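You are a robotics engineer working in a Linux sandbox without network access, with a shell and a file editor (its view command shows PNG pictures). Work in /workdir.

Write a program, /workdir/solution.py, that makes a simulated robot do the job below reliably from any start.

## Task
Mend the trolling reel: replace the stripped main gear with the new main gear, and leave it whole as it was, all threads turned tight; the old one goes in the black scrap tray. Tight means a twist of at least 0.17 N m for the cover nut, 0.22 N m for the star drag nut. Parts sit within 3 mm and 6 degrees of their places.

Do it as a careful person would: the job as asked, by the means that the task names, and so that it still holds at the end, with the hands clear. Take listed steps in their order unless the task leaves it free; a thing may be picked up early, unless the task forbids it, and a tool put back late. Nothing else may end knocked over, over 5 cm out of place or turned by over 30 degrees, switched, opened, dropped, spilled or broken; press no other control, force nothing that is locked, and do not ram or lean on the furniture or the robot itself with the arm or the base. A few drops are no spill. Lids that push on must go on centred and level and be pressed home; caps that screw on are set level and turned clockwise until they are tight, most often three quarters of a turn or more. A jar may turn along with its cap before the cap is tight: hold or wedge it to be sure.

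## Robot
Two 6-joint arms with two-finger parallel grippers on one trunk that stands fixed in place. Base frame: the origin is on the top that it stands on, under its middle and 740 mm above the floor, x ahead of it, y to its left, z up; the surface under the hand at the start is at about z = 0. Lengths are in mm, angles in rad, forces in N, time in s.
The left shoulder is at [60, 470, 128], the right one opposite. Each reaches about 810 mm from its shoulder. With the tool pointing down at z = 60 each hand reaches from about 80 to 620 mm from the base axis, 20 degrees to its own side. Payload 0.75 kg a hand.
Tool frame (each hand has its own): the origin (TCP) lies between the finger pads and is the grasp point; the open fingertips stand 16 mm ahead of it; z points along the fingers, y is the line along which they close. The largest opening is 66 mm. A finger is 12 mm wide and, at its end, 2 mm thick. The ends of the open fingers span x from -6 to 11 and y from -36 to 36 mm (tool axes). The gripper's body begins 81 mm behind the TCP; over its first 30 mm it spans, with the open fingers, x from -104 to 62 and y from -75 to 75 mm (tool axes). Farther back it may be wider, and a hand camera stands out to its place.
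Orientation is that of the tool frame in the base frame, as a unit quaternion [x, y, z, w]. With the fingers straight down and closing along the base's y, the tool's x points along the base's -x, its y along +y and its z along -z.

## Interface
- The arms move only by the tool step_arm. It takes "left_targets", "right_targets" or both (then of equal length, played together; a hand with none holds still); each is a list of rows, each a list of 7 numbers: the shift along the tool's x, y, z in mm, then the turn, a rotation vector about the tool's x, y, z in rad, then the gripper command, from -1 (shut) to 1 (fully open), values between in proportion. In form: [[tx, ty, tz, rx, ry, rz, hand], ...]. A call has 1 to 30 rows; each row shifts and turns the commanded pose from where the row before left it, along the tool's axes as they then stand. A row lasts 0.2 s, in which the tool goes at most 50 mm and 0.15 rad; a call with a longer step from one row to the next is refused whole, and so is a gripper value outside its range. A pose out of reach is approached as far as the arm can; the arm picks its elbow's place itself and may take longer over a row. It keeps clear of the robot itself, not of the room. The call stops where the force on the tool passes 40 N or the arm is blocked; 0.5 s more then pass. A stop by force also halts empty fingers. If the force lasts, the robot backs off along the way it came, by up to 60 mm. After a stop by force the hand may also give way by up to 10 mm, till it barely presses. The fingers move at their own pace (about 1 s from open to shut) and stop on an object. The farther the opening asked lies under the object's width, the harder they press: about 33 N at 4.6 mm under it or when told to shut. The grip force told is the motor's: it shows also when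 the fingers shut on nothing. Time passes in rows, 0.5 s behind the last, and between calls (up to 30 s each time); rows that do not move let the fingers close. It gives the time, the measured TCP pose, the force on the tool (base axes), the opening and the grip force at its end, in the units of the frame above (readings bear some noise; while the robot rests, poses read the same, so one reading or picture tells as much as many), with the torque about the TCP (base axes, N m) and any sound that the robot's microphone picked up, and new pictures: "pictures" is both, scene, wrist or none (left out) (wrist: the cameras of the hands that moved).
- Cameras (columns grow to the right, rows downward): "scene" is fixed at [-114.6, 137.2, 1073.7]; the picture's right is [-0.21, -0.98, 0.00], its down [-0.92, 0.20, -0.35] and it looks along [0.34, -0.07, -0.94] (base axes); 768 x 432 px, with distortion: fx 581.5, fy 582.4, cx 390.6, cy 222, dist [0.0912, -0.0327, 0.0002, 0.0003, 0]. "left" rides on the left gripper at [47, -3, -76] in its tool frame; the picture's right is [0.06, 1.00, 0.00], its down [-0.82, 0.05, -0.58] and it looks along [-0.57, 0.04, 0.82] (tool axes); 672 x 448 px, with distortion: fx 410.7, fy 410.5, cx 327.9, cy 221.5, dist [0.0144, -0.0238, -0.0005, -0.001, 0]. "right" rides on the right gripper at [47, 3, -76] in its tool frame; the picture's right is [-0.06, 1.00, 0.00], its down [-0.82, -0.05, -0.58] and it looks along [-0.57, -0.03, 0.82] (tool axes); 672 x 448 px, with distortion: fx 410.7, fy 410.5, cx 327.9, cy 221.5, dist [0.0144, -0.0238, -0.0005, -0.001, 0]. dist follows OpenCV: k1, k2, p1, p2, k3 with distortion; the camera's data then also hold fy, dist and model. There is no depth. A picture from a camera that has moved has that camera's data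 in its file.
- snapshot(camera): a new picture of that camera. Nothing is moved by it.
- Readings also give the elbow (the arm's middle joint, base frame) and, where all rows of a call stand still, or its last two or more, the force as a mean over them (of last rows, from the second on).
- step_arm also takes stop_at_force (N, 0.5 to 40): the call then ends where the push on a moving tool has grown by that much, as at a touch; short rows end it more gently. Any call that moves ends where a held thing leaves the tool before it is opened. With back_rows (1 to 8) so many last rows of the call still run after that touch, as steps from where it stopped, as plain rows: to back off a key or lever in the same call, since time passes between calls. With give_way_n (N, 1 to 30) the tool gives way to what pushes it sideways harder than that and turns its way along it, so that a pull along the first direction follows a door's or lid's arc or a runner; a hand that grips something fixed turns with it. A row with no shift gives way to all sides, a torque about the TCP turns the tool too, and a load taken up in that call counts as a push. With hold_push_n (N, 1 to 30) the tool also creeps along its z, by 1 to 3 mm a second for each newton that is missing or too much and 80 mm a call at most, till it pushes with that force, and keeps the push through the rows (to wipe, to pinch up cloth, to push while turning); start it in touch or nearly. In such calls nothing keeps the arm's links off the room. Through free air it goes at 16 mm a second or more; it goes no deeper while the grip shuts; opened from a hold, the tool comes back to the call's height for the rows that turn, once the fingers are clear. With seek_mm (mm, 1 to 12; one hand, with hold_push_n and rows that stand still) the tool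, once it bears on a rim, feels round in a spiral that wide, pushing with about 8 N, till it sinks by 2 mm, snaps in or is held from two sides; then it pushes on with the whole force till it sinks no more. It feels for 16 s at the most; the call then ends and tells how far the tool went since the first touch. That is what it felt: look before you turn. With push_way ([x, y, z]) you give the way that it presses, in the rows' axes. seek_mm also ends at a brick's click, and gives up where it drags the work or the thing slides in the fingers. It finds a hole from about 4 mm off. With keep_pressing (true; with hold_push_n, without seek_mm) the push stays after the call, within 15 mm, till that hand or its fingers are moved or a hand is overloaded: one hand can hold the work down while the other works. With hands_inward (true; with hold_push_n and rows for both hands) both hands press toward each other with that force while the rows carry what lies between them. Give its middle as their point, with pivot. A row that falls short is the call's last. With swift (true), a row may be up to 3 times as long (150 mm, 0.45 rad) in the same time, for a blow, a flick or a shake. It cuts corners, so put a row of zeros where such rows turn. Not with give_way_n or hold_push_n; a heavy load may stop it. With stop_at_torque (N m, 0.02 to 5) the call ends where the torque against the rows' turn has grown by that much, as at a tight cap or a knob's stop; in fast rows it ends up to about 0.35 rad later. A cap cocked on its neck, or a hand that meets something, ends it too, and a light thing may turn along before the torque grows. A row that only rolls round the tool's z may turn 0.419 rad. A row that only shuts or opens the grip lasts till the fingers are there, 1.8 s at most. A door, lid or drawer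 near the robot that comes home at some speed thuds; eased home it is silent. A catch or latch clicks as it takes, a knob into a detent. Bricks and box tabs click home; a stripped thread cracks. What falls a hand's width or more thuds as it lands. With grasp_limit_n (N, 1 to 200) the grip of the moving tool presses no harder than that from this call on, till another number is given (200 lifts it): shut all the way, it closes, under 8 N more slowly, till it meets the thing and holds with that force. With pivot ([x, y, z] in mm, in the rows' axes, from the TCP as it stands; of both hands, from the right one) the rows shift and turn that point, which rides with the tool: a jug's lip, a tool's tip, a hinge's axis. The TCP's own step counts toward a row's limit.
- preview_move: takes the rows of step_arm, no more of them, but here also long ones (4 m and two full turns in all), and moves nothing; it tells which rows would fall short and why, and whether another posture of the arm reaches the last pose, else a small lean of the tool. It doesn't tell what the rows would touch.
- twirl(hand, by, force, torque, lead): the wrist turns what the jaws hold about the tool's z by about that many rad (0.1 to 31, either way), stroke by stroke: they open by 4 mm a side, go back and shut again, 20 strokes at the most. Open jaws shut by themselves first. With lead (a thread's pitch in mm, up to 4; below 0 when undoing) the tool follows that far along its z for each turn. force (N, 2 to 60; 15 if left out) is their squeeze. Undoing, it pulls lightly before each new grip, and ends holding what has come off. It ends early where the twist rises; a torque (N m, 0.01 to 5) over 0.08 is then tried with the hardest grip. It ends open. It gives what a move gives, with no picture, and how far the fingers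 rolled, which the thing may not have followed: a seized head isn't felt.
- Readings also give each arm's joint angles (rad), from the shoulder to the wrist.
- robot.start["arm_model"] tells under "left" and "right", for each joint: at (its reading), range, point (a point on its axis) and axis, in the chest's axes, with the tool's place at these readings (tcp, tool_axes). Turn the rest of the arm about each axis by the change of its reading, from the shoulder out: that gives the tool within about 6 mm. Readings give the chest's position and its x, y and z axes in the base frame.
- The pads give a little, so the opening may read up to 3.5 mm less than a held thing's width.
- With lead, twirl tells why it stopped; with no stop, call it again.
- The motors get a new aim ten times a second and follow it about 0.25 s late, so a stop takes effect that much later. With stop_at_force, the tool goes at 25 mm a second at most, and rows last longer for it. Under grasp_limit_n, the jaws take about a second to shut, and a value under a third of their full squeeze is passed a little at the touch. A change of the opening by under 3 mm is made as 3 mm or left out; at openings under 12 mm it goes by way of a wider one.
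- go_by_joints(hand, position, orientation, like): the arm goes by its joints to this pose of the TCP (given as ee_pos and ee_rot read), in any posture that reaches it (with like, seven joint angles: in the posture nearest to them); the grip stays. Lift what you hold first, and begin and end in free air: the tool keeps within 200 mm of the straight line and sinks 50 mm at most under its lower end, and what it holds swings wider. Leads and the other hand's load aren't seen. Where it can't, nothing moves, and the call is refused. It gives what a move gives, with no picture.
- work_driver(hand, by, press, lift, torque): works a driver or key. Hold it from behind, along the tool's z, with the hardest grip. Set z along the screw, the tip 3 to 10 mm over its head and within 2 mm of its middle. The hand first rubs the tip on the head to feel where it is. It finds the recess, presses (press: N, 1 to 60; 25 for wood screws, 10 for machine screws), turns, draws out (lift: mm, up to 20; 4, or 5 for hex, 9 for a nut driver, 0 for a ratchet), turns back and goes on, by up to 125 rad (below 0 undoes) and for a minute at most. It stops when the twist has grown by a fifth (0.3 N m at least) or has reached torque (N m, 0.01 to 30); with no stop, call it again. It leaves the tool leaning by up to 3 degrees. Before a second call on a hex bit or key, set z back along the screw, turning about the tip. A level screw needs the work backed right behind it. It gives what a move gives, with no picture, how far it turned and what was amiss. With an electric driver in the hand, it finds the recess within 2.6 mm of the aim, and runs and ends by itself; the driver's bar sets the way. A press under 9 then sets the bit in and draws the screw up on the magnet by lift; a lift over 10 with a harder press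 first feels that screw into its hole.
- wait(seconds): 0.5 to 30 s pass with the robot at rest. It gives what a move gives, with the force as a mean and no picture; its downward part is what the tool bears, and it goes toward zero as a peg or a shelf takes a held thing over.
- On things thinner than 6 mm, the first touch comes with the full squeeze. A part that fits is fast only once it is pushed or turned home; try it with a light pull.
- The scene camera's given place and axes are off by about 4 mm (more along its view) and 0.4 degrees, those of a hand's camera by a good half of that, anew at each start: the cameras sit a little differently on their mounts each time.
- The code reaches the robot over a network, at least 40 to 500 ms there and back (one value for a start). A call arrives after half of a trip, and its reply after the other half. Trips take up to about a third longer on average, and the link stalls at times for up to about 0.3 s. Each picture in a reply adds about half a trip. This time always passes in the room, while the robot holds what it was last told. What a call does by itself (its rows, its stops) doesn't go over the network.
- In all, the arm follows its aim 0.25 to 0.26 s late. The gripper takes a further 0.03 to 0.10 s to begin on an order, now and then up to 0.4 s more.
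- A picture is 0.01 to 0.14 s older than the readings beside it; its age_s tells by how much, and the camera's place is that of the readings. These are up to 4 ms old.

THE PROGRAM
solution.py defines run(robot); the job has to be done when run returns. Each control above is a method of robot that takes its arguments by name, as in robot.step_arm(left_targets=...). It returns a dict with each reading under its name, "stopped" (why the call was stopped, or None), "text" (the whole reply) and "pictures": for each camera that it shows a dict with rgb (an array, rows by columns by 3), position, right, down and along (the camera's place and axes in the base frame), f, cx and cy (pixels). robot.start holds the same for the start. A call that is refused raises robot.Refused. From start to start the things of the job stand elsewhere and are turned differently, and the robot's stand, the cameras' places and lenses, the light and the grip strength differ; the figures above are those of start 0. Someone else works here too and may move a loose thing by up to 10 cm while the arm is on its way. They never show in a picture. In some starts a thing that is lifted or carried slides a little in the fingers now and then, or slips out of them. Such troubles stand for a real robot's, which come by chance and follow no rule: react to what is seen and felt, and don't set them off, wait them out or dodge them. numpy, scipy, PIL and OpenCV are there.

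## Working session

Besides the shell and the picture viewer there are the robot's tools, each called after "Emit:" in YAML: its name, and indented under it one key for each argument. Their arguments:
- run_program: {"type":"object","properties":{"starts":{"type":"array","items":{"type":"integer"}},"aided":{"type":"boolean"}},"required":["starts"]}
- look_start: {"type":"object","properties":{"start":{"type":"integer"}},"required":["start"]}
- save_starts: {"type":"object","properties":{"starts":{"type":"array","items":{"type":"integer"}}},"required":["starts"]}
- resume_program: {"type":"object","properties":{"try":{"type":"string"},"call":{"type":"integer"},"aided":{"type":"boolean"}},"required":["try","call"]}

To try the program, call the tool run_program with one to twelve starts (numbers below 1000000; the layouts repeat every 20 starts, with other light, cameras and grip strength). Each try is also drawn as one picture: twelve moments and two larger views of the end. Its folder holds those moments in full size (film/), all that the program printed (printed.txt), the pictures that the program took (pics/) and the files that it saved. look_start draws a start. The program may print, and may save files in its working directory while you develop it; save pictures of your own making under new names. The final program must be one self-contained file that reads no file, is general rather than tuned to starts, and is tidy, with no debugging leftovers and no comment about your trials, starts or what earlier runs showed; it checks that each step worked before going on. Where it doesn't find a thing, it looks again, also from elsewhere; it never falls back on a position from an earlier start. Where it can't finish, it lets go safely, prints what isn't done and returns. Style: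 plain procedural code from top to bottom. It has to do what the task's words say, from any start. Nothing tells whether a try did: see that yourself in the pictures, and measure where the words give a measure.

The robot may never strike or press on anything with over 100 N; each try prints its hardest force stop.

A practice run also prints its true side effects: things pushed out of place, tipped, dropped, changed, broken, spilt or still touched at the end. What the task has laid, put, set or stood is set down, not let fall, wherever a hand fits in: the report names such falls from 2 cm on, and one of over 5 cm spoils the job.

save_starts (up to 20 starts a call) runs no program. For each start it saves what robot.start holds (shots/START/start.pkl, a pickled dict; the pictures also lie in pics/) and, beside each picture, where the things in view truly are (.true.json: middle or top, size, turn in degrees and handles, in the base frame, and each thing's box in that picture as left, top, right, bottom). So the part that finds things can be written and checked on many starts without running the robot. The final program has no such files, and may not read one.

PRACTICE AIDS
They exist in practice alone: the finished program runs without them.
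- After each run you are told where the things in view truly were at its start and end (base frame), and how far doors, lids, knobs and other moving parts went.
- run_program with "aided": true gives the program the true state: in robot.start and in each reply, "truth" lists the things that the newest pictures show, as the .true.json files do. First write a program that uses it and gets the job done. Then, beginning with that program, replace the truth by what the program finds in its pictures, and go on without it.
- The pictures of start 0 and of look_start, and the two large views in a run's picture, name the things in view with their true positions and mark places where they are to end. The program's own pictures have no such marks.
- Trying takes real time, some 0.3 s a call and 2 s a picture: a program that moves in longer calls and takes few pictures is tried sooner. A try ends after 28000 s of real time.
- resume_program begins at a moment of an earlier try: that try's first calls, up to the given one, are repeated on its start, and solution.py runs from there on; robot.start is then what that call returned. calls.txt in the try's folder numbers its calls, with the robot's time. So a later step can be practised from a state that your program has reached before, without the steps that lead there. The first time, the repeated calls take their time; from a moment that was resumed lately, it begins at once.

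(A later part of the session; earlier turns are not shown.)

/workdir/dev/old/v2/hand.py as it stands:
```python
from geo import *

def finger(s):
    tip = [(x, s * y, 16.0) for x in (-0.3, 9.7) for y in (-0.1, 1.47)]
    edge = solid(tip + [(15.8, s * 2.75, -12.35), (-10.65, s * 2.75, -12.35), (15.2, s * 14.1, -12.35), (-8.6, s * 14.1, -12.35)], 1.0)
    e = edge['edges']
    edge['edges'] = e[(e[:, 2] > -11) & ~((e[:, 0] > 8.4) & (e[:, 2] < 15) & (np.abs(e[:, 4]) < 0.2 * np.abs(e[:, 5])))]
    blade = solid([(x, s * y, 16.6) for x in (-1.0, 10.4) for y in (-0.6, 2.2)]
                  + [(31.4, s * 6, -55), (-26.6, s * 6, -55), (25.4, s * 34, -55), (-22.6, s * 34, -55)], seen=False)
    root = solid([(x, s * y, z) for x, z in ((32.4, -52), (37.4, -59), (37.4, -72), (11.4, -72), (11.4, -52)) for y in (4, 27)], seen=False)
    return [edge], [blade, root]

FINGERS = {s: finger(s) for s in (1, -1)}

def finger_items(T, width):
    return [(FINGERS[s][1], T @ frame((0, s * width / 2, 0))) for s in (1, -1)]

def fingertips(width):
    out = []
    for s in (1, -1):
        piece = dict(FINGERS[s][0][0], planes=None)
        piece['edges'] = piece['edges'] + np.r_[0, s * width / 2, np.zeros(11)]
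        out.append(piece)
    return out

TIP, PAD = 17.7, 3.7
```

```bash
cd /workdir/dev; cat geo.py kin.py hand.py parts.py
```

```text
from itertools import product
from operator import itemgetter

import cv2
import numpy as np
from scipy.spatial import ConvexHull
from scipy.spatial.transform import Rotation as Rot


def frame(p=(0, 0, 0), yaw=0.0):
    T = np.eye(4)
    T[:2, :2] = [[np.cos(yaw), -np.sin(yaw)], [np.sin(yaw), np.cos(yaw)]]
    T[:3, 3] = p
    return T


def twist(v):
    T = np.eye(4)
    T[:3, :3] = Rot.from_rotvec(v[3:]).as_matrix()
    T[:3, 3] = v[:3]
    return T


def untwist(T):
    return np.r_[T[:3, 3], Rot.from_matrix(T[:3, :3]).as_rotvec()]


inv = np.linalg.inv


def yaw_of(T):
    return np.arctan2(T[1, 0], T[0, 0])


def apply(T, p):
    return np.asarray(p, float) @ T[:3, :3].T + T[:3, 3]


def ring(r, z, x=0.0, y=0.0, n=48):
    a = np.arange(n) * 2 * np.pi / n
    return np.c_[x + r * np.cos(a), y + r * np.sin(a), np.full(n, float(z))]


def solid(points, spacing=1.5, seen=True):
    points = np.asarray(points, float)
    hull = ConvexHull(points)
    eq = hull.equations
    rows = []
    for f, corners in enumerate(hull.simplices):
        for k, g in enumerate(hull.neighbors[f]):
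            if seen and g > f and eq[f, :3] @ eq[g, :3] < 0.99999:
                a, b = points[np.delete(corners, k)]
                length = np.linalg.norm(b - a)
                n = max(1, round(length / spacing))
                for s in (np.arange(n) + 0.5) / n:
                    rows.append(np.r_[a + s * (b - a), (b - a) / n, eq[f, :3], eq[g, :3], eq[f, :3] @ eq[g, :3] < 0.8])
    middle = (points.max(0) + points.min(0)) / 2
    return dict(points=points[hull.vertices], planes=np.unique(eq.round(6), axis=0), edges=np.reshape(rows, (-1, 13)),
                middle=middle, radius=np.linalg.norm(points - middle, axis=1).max())


def lathe(profile, x=0.0, y=0.0, **options):
    return solid(np.vstack([ring(r, z, x, y) for r, z in profile]), **options)


def prism(outline, z0, z1, **options):
    return solid([(x, y, z) for x, y in outline for z in (z0, z1)], **options)


def box(x0, x1, y0, y1, z0, z1, **options):
    return prism([(x0, y0), (x1, y0), (x1, y1), (x0, y1)], z0, z1, **options)


def mark(r, z, x=0.0, y=0.0, up=1):
    p = ring(r, z, x, y, 32)
    step = (np.roll(p, -1, 0) - np.roll(p, 1, 0)) / 2
    return dict(points=p, planes=None, edges=np.c_[p, step, np.tile([0, 0, up, 0, 0, up, 1], (32, 1))])


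def placed(solids, T):
    out = []
    for s in solids:
        e, R = s['edges'], T[:3, :3]
        s = dict(s, points=apply(T, s['points']), edges=np.c_[apply(T, e[:, :3]), e[:, 3:6] @ R.T, e[:, 6:9] @ R.T, e[:, 9:12] @ R.T, e[:, 12]])
        if s['planes'] is not None:
            normals = s['planes'][:, :3] @ R.T
            s.update(planes=np.c_[normals, s['planes'][:, 3] - normals @ T[:3, 3]], middle=apply(T, s['middle']))
        out.append(s)
    return out


def bounds(solids, T):
    p = apply(T, np.vstack([s['points'] for s in solids]))
    return p.min(0), p.max(0)


def collide(these, those, margin):
    """Whether any solids of two lists of (solids, pose) come closer than margin."""
    def apart(a, b, T):
        return (apply(T, a['points']) @ b['planes'][:, :3].T + b['planes'][:, 3]).min(0).max() > margin

    for (A, P), (B, Q) in product(these, those):
        T = inv(Q) @ P
        for a, b in product(A, B):
            if a['planes'] is not None and b['planes'] is not None:
                near = np.linalg.norm(apply(T, a['middle']) - b['middle']) < a['radius'] + b['radius'] + margin
                if near and not apart(a, b, T) and not apart(b, a, inv(T)):
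                    return True
    return False


def project(cam, p):
    z = np.maximum(p[:, 2], 1.0)
    x, y = p[:, 0] / z, p[:, 1] / z
    k1, k2, p1, p2, k3 = cam['dist']
    r2 = np.minimum(x * x + y * y, 1.3)
    s = 1 + r2 * (k1 + r2 * (k2 + r2 * k3))
    return np.c_[cam['f'] * (x * s + 2 * p1 * x * y + p2 * (r2 + 2 * x * x)) + cam['cx'],
                 cam['fy'] * (y * s + p1 * (r2 + 2 * y * y) + 2 * p2 * x * y) + cam['cy']]


def rays(cam, uv):
    K = np.array([[cam['f'], 0, cam['cx']], [0, cam['fy'], cam['cy']], [0, 0, 1]])
    xy = cv2.undistortPoints(np.reshape(uv, (-1, 1, 2)).astype(float), K, np.asarray(cam['dist'], float))[:, 0]
    return np.c_[xy, np.ones(len(xy))]


def camera_pose(pic):
    T = np.eye(4)
    T[:3, :3] = Rot.from_matrix(np.c_[pic['right'], pic['down'], pic['along']]).as_matrix()
    T[:3, 3] = pic['position']
    return T


def depth_along(items, d, shrink=0.0):
    """items: (solids, pose in the camera's frame). Least multiple of each ray d at which it meets a solid."""
    best = np.full(len(d), np.inf)
    for solids, T in items:
        eye, way = inv(T)[:3, 3], d @ T[:3, :3]
        unit = way / np.linalg.norm(way, axis=1, keepdims=True)
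        for s in solids:
            if s['planes'] is None:
                continue
            off = s['middle'] - eye
            near = np.flatnonzero(off @ off - np.maximum(unit @ off, 0) ** 2 < s['radius'] ** 2)
            gap = -(s['planes'][:, :3] @ eye + s['planes'][:, 3]) - shrink
            rate = way[near] @ s['planes'][:, :3].T
            t = gap / np.where(np.abs(rate) < 1e-9, 1e-9, rate)
            enter = np.where(rate < -1e-9, t, 0).max(1, initial=0)
            leave = np.where(rate >= -1e-9, t, np.inf).min(1, initial=np.inf)
            best[near] = np.minimum(best[near], np.where(enter < leave, enter, np.inf))
    return best


def visible_edges(cam, solids, T, others=(), margin=3):
    """Points and steps (own frame) of the edges of solids at T that the camera sees."""
    e = np.vstack([s['edges'] for s in solids])
    view = inv(T)[:3, 3] - e[:, :3]
    a, b = (view * e[:, 6:9]).sum(1) > 0, (view * e[:, 9:12]).sum(1) > 0
    e = e[(a != b) | (a & (e[:, 12] > 0))]
    p = apply(T, e[:, :3])
    uv = project(cam, p)
    H, W = cam['rgb'].shape[:2]
    keep = (p[:, 2] > 20) & (uv > margin).all(1) & (uv < (W - 1 - margin, H - 1 - margin)).all(1)
    e, p = e[keep], p[keep]
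    keep = depth_along([(solids, T), *others], p, 0.12) > 1
    return e[keep, :3], e[keep, 3:6]


def edge_image(cam):
    if 'edge' not in cam:
        cam['edge'] = cv2.GaussianBlur(np.log(cam['rgb'].astype(np.float32) + 25), (0, 0), 0.7)
    return cam['edge']


def edge_peaks(cam, uv, normal, reach):
    """Offsets along each normal at which the picture has an edge running the same way, and their strengths (0 to 1)."""
    s = np.arange(-reach - 2, reach + 3, dtype=np.float32)
    along = normal[:, ::-1] * (1, -1)
    grid = (uv[:, None, None] + s[None, None, :, None] * normal[:, None, None]
            + np.array([-1.5, 0, 1.5])[None, :, None, None] * along[:, None, None]).astype(np.float32)
    values = cv2.remap(edge_image(cam), grid.reshape(len(uv), -1, 2), None, cv2.INTER_LINEAR,
                       borderMode=cv2.BORDER_REPLICATE).reshape(len(uv), 3, len(s), 3)
    line = values.mean(1)
    g = np.linalg.norm(line[:, 2:] - line[:, :-2], axis=2) / 2
    cross = np.linalg.norm(values[:, 2, 2:-2] - values[:, 0, 2:-2], axis=2) / 3
    a, b, c = g[:, :-2], g[:, 1:-1], g[:, 2:]
    offset = s[2:-2] + np.clip(0.5 * (a - c) / np.minimum(a - 2 * b + c, -1e-6), -0.5, 0.5)
    strength = ((b >= a) & (b > c)) * b ** 4 / (b ** 4 + 0.035 ** 4) * (0.5 + 0.5 * np.minimum(b / 0.2, 1)) / (1 + (cross / (0.45 * b + 1e-6)) ** 4)
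    return offset, strength


def image_normals(cam, p, step):
    uv = project(cam, p)
    t = project(cam, p + step) - uv
    length = np.linalg.norm(t, axis=1) + 1e-9
    return uv, t[:, ::-1] * (-1, 1) / length[:, None], np.minimum(length / 5, 1)


def edge_misses(cam, p, step, sigma):
    """For edge points p (camera frame): normals, the way to the picture's edge in px, and weights."""
    uv, normal, share = image_normals(cam, p, step)
    offset, strength = edge_peaks(cam, uv, normal, int(2.5 * sigma) + 2)
    w = strength * np.exp(-0.5 * (offset / sigma) ** 2)
    total = w.sum(1) + 1e-9
    return uv, normal, (w * offset).sum(1) / total, share * total / (total + 0.15), share


def edge_maps(cam, spread):
    """For 12 directions, how well each pixel lies on an edge with that normal, beyond the clutter round it."""
    if ('maps', spread) not in cam:
        gx, gy = (cv2.Sobel(edge_image(cam), cv2.CV_32F, dx, 1 - dx) / 8 for dx in (1, 0))
        xx, xy, yy = (gx * gx).sum(2), (gx * gy).sum(2), (gy * gy).sum(2)
        strength, angle = (xx + yy) / (xx + yy + 0.035 ** 2), np.arctan2(2 * xy, xx - yy)
        disk = cv2.getStructuringElement(cv2.MORPH_ELLIPSE, (2 * spread - 1, 2 * spread - 1))
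        maps = []
        for k in range(12):
            m = cv2.dilate((strength * np.maximum(np.cos(angle - k * np.pi / 6), 0) ** 3).astype(np.float32), disk)
            maps.append(np.pad(cv2.GaussianBlur(m, (0, 0), 0.5 * spread) - 0.6 * cv2.GaussianBlur(m, (0, 0), 6 + 2 * spread), 1))
        cam['maps', spread] = np.array(maps)
    return cam['maps', spread]


def tint_map(cam, tint):
    """1 where the picture lies between the two (hue, saturation, value) triples of tint, a half where glare hides the colour."""
    if tint not in cam:
        hsv = cv2.cvtColor(cv2.GaussianBlur(cam['rgb'].astype(np.float32) / 255, (0, 0), 0.8), cv2.COLOR_RGB2HSV)
        hsv[..., 0] = (hsv[..., 0] + 60) % 360 - 60
        cam[tint] = np.pad(np.maximum(cv2.inRange(hsv, *tint) > 0, 0.5 * (cam['rgb'][..., :2].min(2) > 240)), 1)
    return cam[tint]


def scan(cam, solids, T, shifts, spread, others=(), tint=None):
    """How well the edges and the colour of solids match the picture at T (camera frame) after each of the shifts."""
    def pixels(p):
        uv = project(cam, (shifts[:, None] + p).reshape(-1, 3)).reshape(len(shifts), -1, 2)
        uv = np.clip(uv + 1.5, 0, np.add(cam['rgb'].shape[1::-1], 1)).astype(int)
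        return uv[..., 1], uv[..., 0]

    own, step = visible_edges(cam, solids, T, others, -200)
    if len(own) < 8:
        return np.zeros(len(shifts))
    pick = np.linspace(0, len(own) - 1, min(120, len(own))).astype(int)
    p = apply(T, own[pick])
    _, normal, share = image_normals(cam, p, step[pick] @ T[:3, :3].T)
    kind = np.round(np.arctan2(normal[:, 1], normal[:, 0]) * 12 / np.pi).astype(int) % 12
    share = share / (np.bincount(kind, share)[kind] + share.sum() / 12)  # so that one long straight edge doesn't decide
    score = edge_maps(cam, spread)[(kind, *pixels(p))] @ share / share.sum()
    return score * tint_map(cam, tint)[pixels(0.65 * p[::5] + 0.35 * p.mean(0))].mean(1) if tint else score


def pixel_jacobian(cam, p, normal):
    """Change of the picture's position along the normal for a shift of p (camera frame)."""
    n = normal * (cam['f'], cam['fy']) / p[:, 2:]
    return np.c_[n, -(n * p[:, :2]).sum(1) / p[:, 2]]


def fit_pose(cam, solids, T, sigmas, spread, others=(), prior=None):
    """Pose of solids in the camera's frame, from T on. spread: how far it may be off (own axes, mm and rad)."""
    prior = T if prior is None else prior
    stiff = np.diag(1 / np.square(spread))
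    H = stiff
    for k, sigma in enumerate(sigmas):
        if k % 3 == 0:
            own, step = visible_edges(cam, solids, T, others)
            if len(own) < 5:
                return T, 0.0, H
        p = apply(T, own)
        _, normal, miss, w, share = edge_misses(cam, p, step @ T[:3, :3].T, sigma)
        g = pixel_jacobian(cam, p, normal) @ T[:3, :3]
        J = np.c_[g, np.cross(own, g)]
        Jw = J.T * (w / max(1.5, sigma) ** 2)
        H = Jw @ J + stiff
        T = T @ twist(np.linalg.solve(H, Jw @ miss - stiff @ untwist(inv(prior) @ T)))
    return T, w.sum() / share.sum(), H
from geo import *


# ---------------------------------------------------------------- the arms' kinematics

JOINTS = [0, 1, 3, 4, 5, 6]  # of the seven readings, those that are real joints


def chain_of(start, side):
    m = start['arm_model'][side]
    chest = np.eye(4)
    chest[:3, :3], chest[:3, 3] = np.transpose(start['chest axes']), start['chest position']
    tool = np.eye(4)
    tool[:3, :3], tool[:3, 3] = Rot.from_matrix(np.transpose(m['tool_axes'])).as_matrix(), m['tcp']
    axes = np.array(m['axis'])[JOINTS] @ chest[:3, :3].T
    return dict(at=np.array(m['at'])[JOINTS], range=np.array(m['range'])[JOINTS], tool=chest @ tool,
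                points=apply(chest, np.array(m['point'])[JOINTS]), axes=axes / np.linalg.norm(axes, axis=1, keepdims=True))


def forward(chain, q):
    """The tool's pose at the joint angles q, and its Jacobian (shift of the TCP, turn) in the base frame."""
    T, points, axes = np.eye(4), [], []
    for point, axis, R in zip(chain['points'], chain['axes'], Rot.from_rotvec(chain['axes'] * (q - chain['at'])[:, None]).as_matrix()):
        points.append(apply(T, point))
        axes.append(T[:3, :3] @ axis)
        step = np.eye(4)
        step[:3, :3], step[:3, 3] = R, point - R @ point
        T = T @ step
    T = T @ chain['tool']
    return T, np.c_[np.cross(axes, T[:3, 3] - np.array(points)), axes].T


def gap(A, B):
    """Shift and turn, in the base frame, that take pose A to pose B."""
    return np.r_[B[:3, 3] - A[:3, 3], Rot.from_matrix(B[:3, :3] @ A[:3, :3].T).as_rotvec()]


def inverse(chain, T, q):
    for _ in range(40):
        now, J = forward(chain, q)
        step = np.linalg.lstsq(J, gap(now, T), rcond=None)[0]
        q = q + step * min(1, 0.4 / (np.abs(step).max() + 1e-12))
        if np.abs(step).max() < 1e-6:
            break
    return q
from geo import *


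# ---------------------------------------------------------------- the hand

OPEN = 66.0
TIP, PAD = 17.7, 3.7  # the middle of the fingertips lies at x = PAD, z = TIP in the tool's frame


def fingertip(s):
    """The edges of a finger's end that the hand's camera sees. s: 1 or -1, the finger's side."""
    piece = solid([(x, s * y, 16.0) for x in (-0.3, 9.7) for y in (-0.1, 1.47)]
                  + [(x, s * y, -12.35) for x, y in ((15.8, 2.75), (-10.65, 2.75), (15.2, 14.1), (-8.6, 14.1))], 1.0)
    e = piece['edges']
    faint = (e[:, 0] > 8.4) & (e[:, 2] < 15) & (np.abs(e[:, 4]) < 0.2 * np.abs(e[:, 5]))
    return dict(piece, planes=None, edges=e[(e[:, 2] > -11) & ~faint])


def finger(s):
    blade = solid([(x, s * y, 16.6) for x in (-1.0, 10.4) for y in (-0.6, 2.2)]
                  + [(x, s * y, -55) for x, y in ((31.4, 6), (-26.6, 6), (25.4, 34), (-22.6, 34))], seen=False)
    root = solid([(x, s * y, z) for x, z in ((32.4, -52), (37.4, -59), (37.4, -72), (11.4, -72), (11.4, -52)) for y in (4, 27)], seen=False)
    return [blade, root]


FINGERS = {s: finger(s) for s in (1, -1)}
HOUSING = [box(-108, 66, -79, 79, -245, -77, seen=False), box(30, 66, -25, 25, -81, -66, seen=False)]
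MAST = [lathe([(50, 0), (50, 60)], seen=False), lathe([(28, 60), (28, 1000)], seen=False)]
BEHIND_MAST = [box(-400, 0, -30, 30, 0, 1000, seen=False)]
ARM_BASE = [lathe([(100, -128), (100, 72)], seen=False), box(-200, 0, -60, 60, -128, -50, seen=False)]  # from the shoulder


def finger_items(T, width):
    return [(FINGERS[s], T @ frame((0, s * width / 2, 0))) for s in (1, -1)]


def fingertips(width):
    return [piece for s in (1, -1) for piece in placed([fingertip(s)], frame((0, s * width / 2, 0)))]
from geo import *


# ---------------------------------------------------------------- the reel and its parts
# The reel's frame stands on the table under the main shaft; the small threaded stub is at x = -40.
# A part's own frame lies on its underside, on the shaft that goes through it.

TURN = 2 * np.pi
PITCH, THREAD = 1.25, 8.0
SHAFT_TOP, STUB_TOP = 192.0, 143.8


def egg(z):
    return np.vstack([ring(52.2, z, -40, n=64), ring(36.2, z, n=64)])


def knob(x):
    return lathe([(8.6, 10), (10, 14.7), (10, 31.9), (7.1, 35.9)], x)


def part(seat, tips, width, opening, spot, across=0.0, period=None, tight=None, pinches=(), faces=(), spins=24):
    """seat: its place on the reel. tips: the fingertips' height over its underside when it is held from above.
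    width, opening: of the fingers, on it and round it. spot: where it is laid aside. across: the hand's turn against it.
    period: the turn after which it looks the same. tight: the twist that it needs and the twist to aim at.
    pinches: the (x, z, width) at which it can be taken aslant, from any of spins sides. faces: the same, closing along its z."""
    return dict(seat=frame(seat), tips=tips, width=width, opening=opening, spot=np.array([*spot, 0.0]), across=across, period=period,
                tight=tight, pinches=pinches or [(0, tips + 5.5, width)], faces=faces, spins=spins)


GEAR_GRIPS = dict(pinches=[(0, 15, 25.2), (0, 4, 54)], faces=[(19, 4, 8), (-19, 4, 8)])
PARTS = dict(
    cap=part((0, 0, 180), 3.5, 17.6, 34, (240, -550), faces=[(0, 9, 17.5)]),
    crank=part((0, 0, 170), 2, 21, 38, (285, -625), period=np.pi, spins=4,
               pinches=[(46.5, 24, 19), (-46.5, 24, 19)], faces=[(x, 5.2, 8.7) for x in (14, -14)]),
    star=part((0, 0, 158), 3, 37, 66, (270, -465), period=np.pi / 3, tight=(0.22, 0.40), spins=6),
    sleeve=part((0, 0, 142), 3.5, 16.4, 34, (290, -550), faces=[(0, 8, 15.5)]),
    nut=part((-40, 0, 130), 15.5, 22.6, 33, (340, -550), tight=(0.17, 0.30), pinches=[(0, 20.5, 22.6), (0, 6, 13.8)], faces=[(0, 12.5, 24.5)]),
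    cover=part((0, 0, 92), 41, 41, 53, (445, -590), across=-np.pi / 2, period=TURN),
    drum=part((0, 0, 114), 2.5, 36.6, 54, (345, -465), faces=[(0, 5, 9.5)]),
    old=part((0, 0, 96), 10.5, 25.2, 42, (420, -480), **GEAR_GRIPS),
    new=part((0, 0, 96), 10.5, 25.2, 42, (420, -480), **GEAR_GRIPS))
TITLES = dict(reel='reel', tray='scrap tray', cap='crank cap', crank='crank', star='star drag nut', sleeve='spacer sleeve',
              nut='cover nut', cover='side cover', drum='drag drum', old='stripped gear', new='new gear')

STAR_ARM = solid([(x, s * y, z) for x, y in ((0, 5.6), (26.1, 3.3), (28, 0.1)) for s in (1, -1) for z in (1.8, 11.2)])
CRANK_BAR = solid(np.vstack([ring(r, z, x) for z in (0.9, 9.6) for r, x in ((11.2, 0), (7.1, 48.2), (7.1, -48.2))]))
TRAY_WALL = box(66, 70, -67, 67, 0, 30, seen=False)
TRAY_OUTLINE = solid(np.vstack([ring(8, z, sx * half, sy * half, 12) for half, z in ((58, 0), (61, 30)) for sx in (1, -1) for sy in (1, -1)]), 3)
GEAR = [lathe([(26.8, 0), (26.8, 8)], seen=False), lathe([(13, 8), (13, 18)]), mark(5.65, 18.05), mark(5.65, -0.05, up=-1)]
SHAPES = dict(
    reel=[box(-130, 70, -75, 75, 0, 21.1, spacing=3), box(-118, -99, -25.7, 25.7, 21.1, 71.1, spacing=3),
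          solid(np.vstack([egg(84.5), egg(92)]), spacing=2), lathe([(51.4, 21.1), (51.4, 31.7)], -40),
          lathe([(42, 31.7), (42, 84.5)], -40, seen=False), lathe([(3, 170), (3, 190), (1.9, 192)]), lathe([(3.95, 92), (3.95, 170)]),
          lathe([(2.9, 108), (2.9, 142.6), (2.1, 143.8)], -40), lathe([(12, 92), (12, 108)], -40, seen=False)],
    old=GEAR, new=GEAR,
    drum=[lathe([(19, 0), (19, 10)]), mark(5.7, 10.05), mark(5.7, -0.05, up=-1)],
    cover=[solid(np.vstack([egg(0), egg(38)]), spacing=2), lathe([(21, 38), (21, 50)]), mark(4.8, 50.05), mark(4.1, 38.05, -40)],
    nut=[lathe([(7.6, 0), (7.6, 15)]), lathe([(12, 15), (12, 25)]), mark(3.2, 25.05), mark(3.2, -0.05, up=-1)],
    sleeve=[lathe([(9, 0), (9, 16)]), mark(4.85, 16.05), mark(4.85, -0.05, up=-1)],
    star=[s for k in range(6) for s in placed([STAR_ARM], frame(yaw=k * TURN / 6))] + [lathe([(12, 0), (12, 12)]), mark(4.1, 12.05)],
    crank=[knob(46.5), knob(-46.5), CRANK_BAR, mark(4.3, 9.65)],
    cap=[lathe([(9.5, 0), (9.5, 14.4), (9.2, 16.5), (2, 18)])],
    tray=[dict(TRAY_OUTLINE, planes=None), box(-66, 66, -66, 66, 0, 4, seen=False)]
    + [s for k in range(4) for s in placed([TRAY_WALL], frame(yaw=k * TURN / 4))])
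# From afar a gear's teeth blur into a rim. The cap's groove and bore tell its ends apart.
FAR_GEAR = [lathe([(27, 0), (27, 8)]), *GEAR[1:]]
MARKED_CAP = [lathe([(9.4, 0), (9.4, 13.4)]), lathe([(9.3, 13.4), (9.1, 16.1), (2, 18)]), mark(3.4, -0.05, up=-1)]
NEAR_SHAPES = dict(SHAPES, cap=MARKED_CAP)
FAR_SHAPES = dict(NEAR_SHAPES, old=FAR_GEAR, new=FAR_GEAR)
# The space behind the reel where the leaflet stands, from the middle of the reel's block.
LEAFLET = [solid([(x, y, z) for x, z in ((183, 0), (330, 265), (460, 265), (460, 0)) for y in (-345, 200)], seen=False)]

RED, BLUE = ((-20, .42, .15), (12, 1, 1)), ((205, .6, .15), (235, 1, 1))
GOLD, BROWN = ((36, .45, .15), (58, 1, 1)), ((16, .33, .15), (36, .7, 1))
GREY, SILVER, DARK = ((-60, 0, 0), (300, .3, 1)), ((-60, 0, .35), (300, .25, 1)), ((-60, 0, 0), (300, .3, .6))
# Each thing's colour, and the ways it can lie: its tilt, and the turn after which it then looks the same, in degrees.
LOOKS = dict(
    reel=(None, {0: 360}), tray=(DARK, {0: 90}), cap=(RED, {0: 0, 90: 360, 180: 0}), crank=(GREY, {0: 180, 93: 360}),
    star=(GOLD, {0: 60}), sleeve=(BLUE, {0: 0, 90: 180}), nut=(SILVER, {0: 0, 75: 360, 90: 360, 180: 0}), cover=(DARK, {0: 360}),
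    drum=(RED, {0: 0, 90: 180}), old=(BROWN, {0: 0, 90: 360, 180: 0}), new=(GOLD, {0: 0, 90: 360, 180: 0}))


def reel_shape(job, without=None):
    """The reel with the parts that are on it now."""
    return SHAPES['reel'] + [s for name, T in job['on'].items() if name != without for s in placed(SHAPES[name], T)]


def shaft_top(name):
    return STUB_TOP if name == 'nut' else SHAFT_TOP
```

```bash
cd /workdir/dev; cat ctl.py see.py
```

```text
from geo import *
from kin import *
from hand import *
from parts import *


# ---------------------------------------------------------------- moving an arm

DOWN = np.diag([-1.0, 1, -1, 1])
ERROR_WEIGHTS = np.array([2, 2, 1, 80, 80, 80])
JOINT_WEIGHTS = np.array([60, 200, 40, 60, 60, 30])


class Trouble(Exception):
    """A step did not work out."""


def down(p, heading):
    """The tool at p with the fingers straight down and its camera looking toward heading."""
    return frame(p, heading) @ DOWN


def raised(T, z):
    return frame((0, 0, z)) @ T


def backed(T, z):
    return T @ frame((0, 0, -z))


def heading_of(T):
    return np.arctan2(-T[0, 1], T[1, 1])


def lean_of(T):
    return np.arccos(np.clip(-T[2, 2], -1, 1))


def wrap(angle, period=TURN):
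    return (angle + period / 2) % period - period / 2


def note(arm, reply):
    side = arm['side']
    arm['read'] = np.eye(4)
    arm['read'][:3, :3], arm['read'][:3, 3] = Rot.from_quat(reply[side + '_ee_rot']).as_matrix(), reply[side + '_ee_pos']
    arm['q'] = inverse(arm['chain'], arm['read'], np.array(reply[side + '_joint angles'])[JOINTS])
    arm['width'] = reply[side + '_grip_width']
    arm['force'], arm['torque'] = np.array(reply[side + '_wrist_force']), np.array(reply[side + '_wrist_torque'])
    arm['stopped'], arm['text'] = reply['stopped'], reply['text']
    arm['snapped'] |= 'heard: snap' in reply['text']


def new_arm(robot, side):
    """The state of one arm.
    errors: what its joints' readings and its tool frame are off by; doubt: the covariance of these and of the reel's place.
    droop, slack, trim, way: by how much the joints trail their command, and which way they last turned.
    held, hold, span: the part in the fingers, its pose in the tool's frame and its width. mount: the camera on the tool."""
    arm = dict(side=side, chain=chain_of(robot.start, side), errors=np.zeros(12), reel=None, calibrated=False,
               grip=OPEN, opening=OPEN, held=None, slipped=None, snapped=False,
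               doubt=np.diag(np.r_[[0.025] * 6, .5, .5, 2, .004, .004, .004, 10, 10, 1, .1] ** 2),
               droop=np.array([0, -0.012, -0.002, 0, 0, 0]), trim=np.zeros(6), way=np.zeros(6),
               slack=np.array([0.0025, 0.01, 0.0045, 0.002, 0.002, 0.002]))
    note(arm, robot.start)
    arm['aim'], arm['goal'], arm['shoulder'] = arm['read'], arm['q'], arm['chain']['points'][1]
    cam = dict(robot.start['pictures'][side])
    given = inv(camera_pose(cam)) @ arm['read']
    tool, score, _ = fit_pose(cam, fingertips(arm['width']), given, [16, 12, 10, 8, 6, 4, 3, 2, 1.5, 1, 1], [3, 3, 3, .003, .003, .003])
    dbg('mount', side, round(score, 2), untwist(inv(given) @ tool))  #D
    arm['mount'], arm['given mount'] = inv(tool), inv(given)
    return arm


def true_pose(arm, q=None, errors=None):
    errors = arm['errors'] if errors is None else errors
    return forward(arm['chain'], (arm['q'] if q is None else q) + errors[:6])[0] @ twist(errors[6:])


def wanted(arm):
    return true_pose(arm, arm['goal'])


def joints_for(arm, T, near):
    """The angles that the motors read when the tool truly is at T."""
    return inverse(arm['chain'], T @ inv(twist(arm['errors'][6:])), near + arm['errors'][:6]) - arm['errors'][:6]


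def bearing(arm, p):
    return np.arctan2(p[1] - arm['shoulder'][1], p[0] - arm['shoulder'][0])


def posture(arm, T):
    """Joint angles for T with the elbow up, or None where the arm can't take that pose with ease."""
    wrist = backed(T, 200)[:3, 3]
    if not 170 < np.linalg.norm((wrist - arm['shoulder'])[:2]) < 640:
        return None
    way = bearing(arm, wrist)
    q = joints_for(arm, T, np.array([way, 0.1, 1.4, 0, 1.6, wrap(way - heading_of(T))]))
    q[5] = wrap(q[5])
    low, high = arm['chain']['range'].T
    easy = (q > low + 0.12).all() and (q < high - 0.12).all() and q[2] > 0.4 and q[4] > 0.35 and abs(q[3]) < 1.4
    return q if easy and np.abs(gap(true_pose(arm, q), T)).max() < 0.01 else None


def within_reach(arm, T, most=300):
    """T, drawn toward the shoulder or pushed away from it as far as needed, or None."""
    way = bearing(arm, T[:3, 3]) + np.pi * (np.linalg.norm((T[:3, 3] - arm['shoulder'])[:2]) < 230)
    for back in range(0, most, 3):
        near = frame((-back * np.cos(way), -back * np.sin(way), 0)) @ T
        if posture(arm, near) is not None:
            return near
    return None


def line(A, B, pace):
    """Poses on the straight way from A to B, at most pace apart."""
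    step = gap(A, B)
    n = int(max(np.linalg.norm(step[:3]) / pace, np.linalg.norm(step[3:]) / 0.12)) + 1
    poses = [twist(step * k / n) for k in range(1, n + 1)]
    for P in poses:
        P[:3, :3], P[:3, 3] = P[:3, :3] @ A[:3, :3], P[:3, 3] + A[:3, 3]
    return poses


def check_hold(arm):
    if arm['held'] and (arm['width'] < arm['span'] - 4 or 'left the tool' in (arm['stopped'] or '')):
        arm['slipped'], arm['held'] = arm['held'], None
        raise Trouble('the %s has slipped from the fingers' % TITLES[arm['slipped']])


def play(robot, arm, aims, **options):
    """Sends the commanded poses as rows. Tells whether all of them ran."""
    grip = np.clip(2 * arm['grip'] / OPEN - 1, -1, 1)
    rows = [[float(v) for v in (*untwist(inv(A) @ B), grip)] for A, B in zip([arm['aim']] + aims, aims)]
    for k in range(0, len(rows), 30):
        note(arm, robot.step_arm(**{arm['side'] + '_targets': rows[k:k + 30]}, **options))
        done = not arm['stopped'] and 'out of reach' not in arm['text']
        if done:
            arm['aim'] = aims[:k + 30][-1].copy()
        else:
            state('STOP', arm)  #D
            arm['aim'], arm['goal'], arm['way'] = arm['read'], arm['q'], np.zeros(6)
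        check_hold(arm)
        if not done:
            return False
    return True


def command(arm, q):
    """The pose to command so that the joints come to rest at q."""
    return forward(arm['chain'], q + arm['droop'] + arm['trim'] + arm['way'] * arm['slack'])[0]


def anchor(robot, arm):
    """Takes the strain out of the arm and makes the commanded pose known again."""
    arm['way'], arm['goal'] = np.zeros(6), arm['q']
    T = command(arm, arm['q'])
    try:
        note(arm, robot.go_by_joints(hand=arm['side'], position=T[:3, 3].tolist(), like=np.insert(arm['q'], 2, 0).tolist(),
                                     orientation=Rot.from_matrix(T[:3, :3]).as_quat().tolist()))
        arm['aim'] = T
    except robot.Refused:  # too near the robot's own body; the command stays as it is
        pass


def follow(robot, arm, poses, **options):
    """Leads the tool through true poses, allowing for the joints' droop and slack."""
    aims, turning = [arm['aim']], arm['q']
    for T in poses:
        q = arm['goal'] = joints_for(arm, T, arm['goal'])
        arm['way'] = np.where(np.abs(q - turning) > 0.002, np.sign(q - turning), arm['way'])
        turning = turning + arm['way'] * np.maximum((q - turning) * arm['way'], 0)
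        aim = command(arm, q)
        step = gap(aims[-1], aim)
        aims += [aim] if max(np.linalg.norm(step[:3]) / 49, np.linalg.norm(step[3:]) / 0.149) < 1 else line(aims[-1], aim, 40)
    return play(robot, arm, aims[1:], **options)


def settle(robot, arm, T, within):
    """Trims the command until the tool is that close to T, or gets no closer."""
    for n in range(15):
        arm['trim'] = np.clip(arm['trim'] + 0.7 * (arm['goal'] - arm['q']) * np.abs(arm['way']), -0.045, 0.045)
        error = gap(true_pose(arm), T)
        if np.linalg.norm(error * (1, 1, 0.5, 35, 35, 25)) < within * (1 + 0.05 * n) or n == 14:
            break
        J = forward(arm['chain'], arm['q'])[1] * ERROR_WEIGHTS[:, None]
        step = np.linalg.solve(J.T @ J + np.diag(JOINT_WEIGHTS ** 2), J.T @ (error * ERROR_WEIGHTS))
        arm['goal'], arm['way'] = arm['q'] + step, np.sign(step) * (np.abs(step) > 0.0008)
        if not play(robot, arm, line(arm['aim'], command(arm, arm['goal']), 40)):
            raise Trouble('the %s hand has met something' % arm['side'])
    arm['goal'], arm['way'] = arm['q'], np.zeros(6)
    dbg('settle', n, error * (1, 1, 1, 57, 57, 57))  #D


def try_move(robot, arm, T, pace):
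    """Takes the tool to T, or as near as it reaches, in a straight line unless that leads over the arm's base.
    Tells whether it wasn't stopped."""
    T = within_reach(arm, T)
    if T is None:
        raise Trouble('a place is out of reach')
    start, turn = wanted(arm)[:3, 3], posture(arm, T) - arm['goal']
    way = T[:3, 3] - start
    n = int(max(np.linalg.norm(way) / pace, np.linalg.norm(turn[[0, 3, 5]]) / 0.13, np.linalg.norm(gap(wanted(arm), T)[3:]) / 0.13)) + 1
    poses = [true_pose(arm, arm['goal'] + turn * k / n) for k in range(n + 1)]
    chord = np.linspace(start, T[:3, 3], n + 1)
    radii = np.linalg.norm((chord - arm['shoulder'])[:, :2], axis=1)
    straight = radii.min() > min(200, radii[0] - 10, radii[-1] - 10)
    for P, p in zip(poses, chord):
        P[:3, 3] = p if straight else (*P[:2, 3], p[2])
    if np.linalg.norm(way) > 60:
        arm['trim'] = arm['trim'] * (1, 0, 0, 1, 0, 1)
    return follow(robot, arm, poses[1:-1] + line(poses[-2], T, min(pace, 12)))


def move(robot, arm, T, within=None, pace=35):
    if not try_move(robot, arm, T, pace):
        raise Trouble('the %s hand was stopped on its way' % arm['side'])
    if within:
        settle(robot, arm, within_reach(arm, T), within)


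def rise(robot, arm, by, pace):
    try_move(robot, arm, raised(wanted(arm), by), pace)


def rise_to(robot, arm, z, pace=25):
    """Goes straight up until the TCP truly is at z or higher."""
    for _ in range(4):
        if true_pose(arm)[2, 3] > z - 2.5:
            return
        rise(robot, arm, z - min(wanted(arm)[2, 3], true_pose(arm)[2, 3]), pace)
    if true_pose(arm)[2, 3] < z - 6:
        raise Trouble('the %s hand is held down' % arm['side'])


def step_down(robot, arm, by):
    """Goes down by one step. Tells whether the tool has come to bear on something."""
    z = arm['read'][2, 3]
    done = follow(robot, arm, line(wanted(arm), raised(wanted(arm), -by), 3))
    state('lower', arm)  #D
    return not done or arm['force'][2] > 8 and z - arm['read'][2, 3] < 0.8 * by or arm['force'][2] > 12


def feel_slack(robot, arm):
    """Nods the shoulder to measure how far it trails either way."""
    q, lags = arm['goal'], []
    for ends in ((0, -0.06), (-0.06, 0)):
        poses = [forward(arm['chain'], q + np.eye(6)[1] * a)[0] for a in np.linspace(*ends, 12)]
        play(robot, arm, line(arm['aim'], poses[0], 40) + poses[1:])
        lags.append(q[1] + ends[1] - arm['q'][1])
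    arm['droop'][1], arm['slack'][1], arm['trim'][1] = np.mean(lags), max(0.45 * (lags[1] - lags[0]), 0), 0
    dbg('slack', np.multiply(lags, 1000))  #D


def set_grip(robot, arm, width):
    arm['grip'] = width
    play(robot, arm, [arm['aim']])


def roll(robot, arm, by):
    """Rolls the open hand quickly about the middle of its pads."""
    n = int(abs(by) / 0.4) + 1
    turns = [frame((PAD, 0, 0), by * k / n) @ frame((-PAD, 0, 0)) for k in range(1, n + 1)]
    start = wanted(arm)
    for D in turns[::3] + turns[-1:]:
        arm['goal'] = joints_for(arm, start @ D, arm['goal'])
    arm['way'] = np.zeros(6)
    play(robot, arm, [arm['aim'] @ D for D in turns])


def screw(robot, arm, hold, by, rest=0, **options):
    """Turns the hand clockwise about the upright axis of a part at hold, and follows the thread."""
    start = wanted(arm)
    axis = frame(apply(start, hold[:3, 3]))
    angles = np.r_[np.linspace(0, by, int(abs(by) / 0.13) + 2)[1:], [by] * rest]
    return follow(robot, arm, [axis @ frame((0, 0, -PITCH * a / TURN), -a) @ inv(axis) @ start for a in angles], **options)
from ctl import *


# ---------------------------------------------------------------- seeing things where they are expected

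REEL_TOP = frame((0, 0, 150))
WIDE = (10, 10, 8, 8, 6, 6, 4, 4, 3, 3, 2, 2)
NEAR = (6, 6, 4, 3, 3, 2, 2, 1.5, 1.5)


def look(robot, arm):
    """A picture from the hand, with the camera's true pose and what the fingers and their load hide."""
    cam = dict(robot.snapshot(camera=arm['side'])['pictures'][arm['side']])
    cam['q'] = inverse(arm['chain'], camera_pose(cam) @ inv(arm['given mount']), arm['q'])
    cam['T'] = true_pose(arm, cam['q']) @ arm['mount']
    cam['fingers'] = finger_items(inv(arm['mount']), arm['width'])
    cam['hand'] = cam['fingers'] + ([(SHAPES[arm['held']], inv(arm['mount']) @ arm['hold'])] if arm['held'] else [])
    return cam


def grid(reach, step, heights=(0,)):
    """Level shifts of up to reach, at each of the heights."""
    a = np.arange(-(reach // step), reach // step + 1) * step
    shifts = np.stack(np.meshgrid(a, a, heights), -1).reshape(-1, 3).astype(float)
    return shifts[np.hypot(shifts[:, 0], shifts[:, 1]) <= reach]


def best_match(cam, solids, P, shifts, turns, others, tint=None):
    """The pose P (base frame), shifted and turned about the upright so that it suits the picture best."""
    view = inv(cam['T'])
    turned = [frame(P[:3, 3], turn) @ frame(-P[:3, 3]) @ P for turn in turns]
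    scores = [scan(cam, solids, view @ Q, shifts @ view[:3, :3].T, 3, others, tint) for Q in turned]
    k, i = np.unravel_index(np.argmax(scores), np.shape(scores))
    return frame(shifts[i]) @ turned[k]


def learn(arm, q, seen, H, moved):
    """Kalman step on the arm's joint and tool errors and the reel's place, from the reel's top seen in the camera's frame.
    moved: how far the reel may have gone since the last look. Tells whether what was seen is credible."""
    def miss(x):
        R = arm['reel'] @ frame(x[12:15], x[15]) @ REEL_TOP
        return untwist(inv(seen) @ inv(true_pose(arm, q, x[:12]) @ arm['mount']) @ R)

    P = arm['doubt'] + np.diag(np.r_[np.zeros(12), moved, moved, min(moved / 3, 0.7), moved / 80] ** 2)
    x = np.r_[arm['errors'], 0, 0, 0, 0]
    r = miss(x)
    J = np.transpose([(miss(x + 1e-4 * d) - r) / 1e-4 for d in np.eye(16)])
    S = inv(J @ P @ J.T + inv(H) + np.diag(np.square([.3, .3, .3, .003, .003, .003])))
    dbg('surprise', round(r @ S @ r, 1))  #D
    if r @ S @ r > 60:
        return False
    K = P @ J.T @ S
    x -= K @ r
    arm['doubt'] = P - K @ J @ P
    arm['errors'], arm['reel'] = x[:12], arm['reel'] @ frame(x[12:15], x[15])
    return True


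def see_reel(robot, job, arm, name=None, moved=1.5):
    """Fits the reel in a new picture, and then by itself the named part on it. Tells whether they were there."""
    cam = look(robot, arm)
    view, top = inv(cam['T']), arm['reel'] @ REEL_TOP
    solids = placed(reel_shape(job, name), inv(REEL_TOP))
    unsure = {lost: PARTS[lost]['seat'] for lost in job['last'] if lost in PARTS} | ({name: job['on'][name]} if name else {})
    others = cam['hand'] + [(SHAPES[thing], view @ arm['reel'] @ P) for thing, P in unsure.items()]
    spread = [8, 8, 8, .05, .05, .05]
    seen, score, H = fit_pose(cam, solids, view @ top, NEAR, spread, others)
    dbg('see', name, 0, round(score, 2), untwist(inv(view @ top) @ seen) * (1, 1, 1, 57, 57, 57))  #D
    if moved > 5 or score < 0.7 and not arm['held']:
        guess = best_match(cam, solids, top, grid(24 + moved, 2.0), (-0.1, -0.05, 0, 0.05, 0.1), others)
        other = fit_pose(cam, solids, view @ guess, WIDE, spread, others)
        dbg('see', name, 24, round(other[1], 2), untwist(inv(view @ top) @ other[0]) * (1, 1, 1, 57, 57, 57))  #D
        if other[1] > score + 0.01:
            (seen, score, H), moved = other, max(moved, 12)
    found = score > 0.63 and learn(arm, cam['q'], seen, H, moved)
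    cam['T'] = true_pose(arm, cam['q']) @ arm['mount']
    found = found and (not name or see_fitted(job, arm, cam, name))
    keep(cam, job, arm)  #D
    return found


def see_fitted(job, arm, cam, name):
    """Finds how high on its shaft a part sits and how it is turned."""
    view, period = inv(cam['T']), PARTS[name]['period']
    others = cam['hand'] + [(reel_shape(job, name), view @ arm['reel'])]
    turns = np.arange(-period / 2, period / 2, 0.04) if period and name != 'cover' else (0,)
    guess = best_match(cam, SHAPES[name], arm['reel'] @ job['on'][name], grid(0, 1, np.arange(-4.5, 4.6, 0.75)), turns, others)
    seen, score, _ = fit_pose(cam, SHAPES[name], view @ guess, NEAR, [0.3, 0.3, 2, 0.01, 0.01, 0.05 if period else 0.001], others)
    P = inv(arm['reel']) @ cam['T'] @ seen
    dbg('fitted', name, round(score, 2), untwist(inv(PARTS[name]['seat']) @ P) * (1, 1, 1, 57, 57, 57))  #D
    if score > 0.6:
        job['on'][name] = frame((*PARTS[name]['seat'][:2, 3], P[2, 3]), yaw_of(P))
    return score > 0.6


def check_reel(robot, job, arm, name):
    """Makes sure that a part is on its shaft; if it isn't, it counts as lost."""
    if not (see_reel(robot, job, arm, name) or see_reel(robot, job, arm, name)):
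        job['last'][name] = (arm['reel'] @ job['on'].pop(name))[:3, 3]
        raise Trouble('the %s is not seen on the reel' % TITLES[name])


def seated(job, name):
    """Tells whether a part was seen at the height of its seat, which is then taken for exact."""
    P, seat = job['on'][name], PARTS[name]['seat']
    if abs(P[2, 3] - seat[2, 3]) > 4.5:
        return False
    job['on'][name] = frame(seat[:3, 3], yaw_of(P))
    return True


def see_held(robot, arm):
    """Finds how the part sits in the fingers, in which it may have slid."""
    cam, name = look(robot, arm), arm['held']
    tool, P = inv(arm['mount']), true_pose(arm, cam['q']) @ arm['hold']
    slid = best_match(cam, SHAPES[name], P, grid(0, 1, np.arange(-9, 4, 0.75)), (0,), cam['fingers'])
    solids = placed(SHAPES[name], arm['hold'])
    seen, score, _ = fit_pose(cam, solids, tool, NEAR, [0.25, 0.2, 0.4, .003, .005, .01], cam['fingers'])
    other, match, _ = fit_pose(cam, solids, inv(cam['T']) @ slid @ inv(arm['hold']), NEAR, [0.25, 0.2, 1.5, .003, .03, .01], cam['fingers'])
    dbg('held', name, round(score, 2), untwist(inv(tool) @ seen) * (1, 1, 1, 57, 57, 57), 'MOVED' if match > score + 0.05 else '', round(match, 2), untwist(inv(tool) @ other) * (1, 1, 1, 57, 57, 57))  #D
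    if match > score + 0.05:
        seen, score = other, match
    if score > 0.6:
        arm['hold'] = inv(tool) @ seen @ arm['hold']
    keep(cam, DEV['job'], arm, 'held', [(name, tool @ arm['hold'])])  #D


def fit_lying(cam, solids, P, others, tilt, sigmas=NEAR):
    """Fits a thing that lies at about P and may be tilted by that much more. Gives its pose (base frame) and how well it fits."""
    M = frame(np.mean(bounds(solids, P), 0))
    seen, score, _ = fit_pose(cam, placed(solids, inv(M) @ P), inv(cam['T']) @ M, sigmas, [8, 8, 1 + 15 * tilt, tilt, tilt, 0.1], others)
    return cam['T'] @ seen @ inv(M) @ P, score


def levelled(P):
    """P, set exactly upright."""
    return frame(P[:3, 3], yaw_of(P))


def right_way_up(cam, P):
    """The pose P of a cap that stands on one of its ends, turned over if the dark bore tells so."""
    top = frame(apply(P, (0, 0, 9)) + (0, 0, 9))
    middle, rim = (np.median(cv2.remap(cam['rgb'][..., 0], *np.float32(project(cam, apply(inv(cam['T']) @ top, ring(r, 0))).T[:, None]),
                                       cv2.INTER_LINEAR)) for r in (1.5, 6))
    dbg('bore', round(middle / rim, 2), P[2, 2].round(1))  #D
    wrong = middle < 0.72 * rim if P[2, 2] > 0 else middle > 0.88 * rim
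    return P @ twist([0, 0, 18, np.pi, 0, 0]) if wrong else P


def see_lying(robot, job, arm, name, reach):
    """Fits a thing within reach of where it is thought to lie; if it isn't there, it counts as lost. Tells how far off it was."""
    cam, P = look(robot, arm), job['lying'].pop(name)
    others = cam['hand'] + [(solids, inv(cam['T']) @ T) for solids, T in things(job, arm)]
    turns = (0,) if P[2, 2] > 0.999 and LOOKS[name][1][0] == 0 else (-0.1, 0, 0.1)
    guess = best_match(cam, SHAPES[name], P, grid(reach, 1.5), turns, cam['hand'], LOOKS[name][0])
    Q, score = fit_lying(cam, SHAPES[name], guess, others, 0.08)
    if P[2, 2] > 0.95:
        level, match = fit_lying(cam, SHAPES[name], levelled(guess), others, 0.005)
        dbg('level', name, round(match, 2), round(score, 2), np.degrees(Q[:2, 2]))  #D
        if match > score - 0.07 or name == 'tray':
            Q, score = levelled(level), match
    dbg('part', name, round(score, 2), gap(P, Q) * (1, 1, 1, 57, 57, 57), Q[:3, 3])  #D
    keep(cam, job, arm, 'part', [(name, inv(cam['T']) @ Q)])  #D
    if score < 0.62:
        job['last'][name] = P[:3, 3]
        raise Trouble('the %s is not where it was' % TITLES[name])
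    job['lying'][name] = Q = right_way_up(cam, Q) if name == 'cap' and abs(Q[2, 2]) > 0.9 else Q
    return np.linalg.norm(Q[:3, 3] - P[:3, 3]) + 50 * np.linalg.norm(Q[:3, 2] - P[:3, 2])


def things(job, arm, without=None):
    """All that is known to stand on the table, as (solids, pose)."""
    lying = [(SHAPES[name], P) for name, P in job['lying'].items() if name != without]
    return [(reel_shape(job), arm['reel'])] + lying
```

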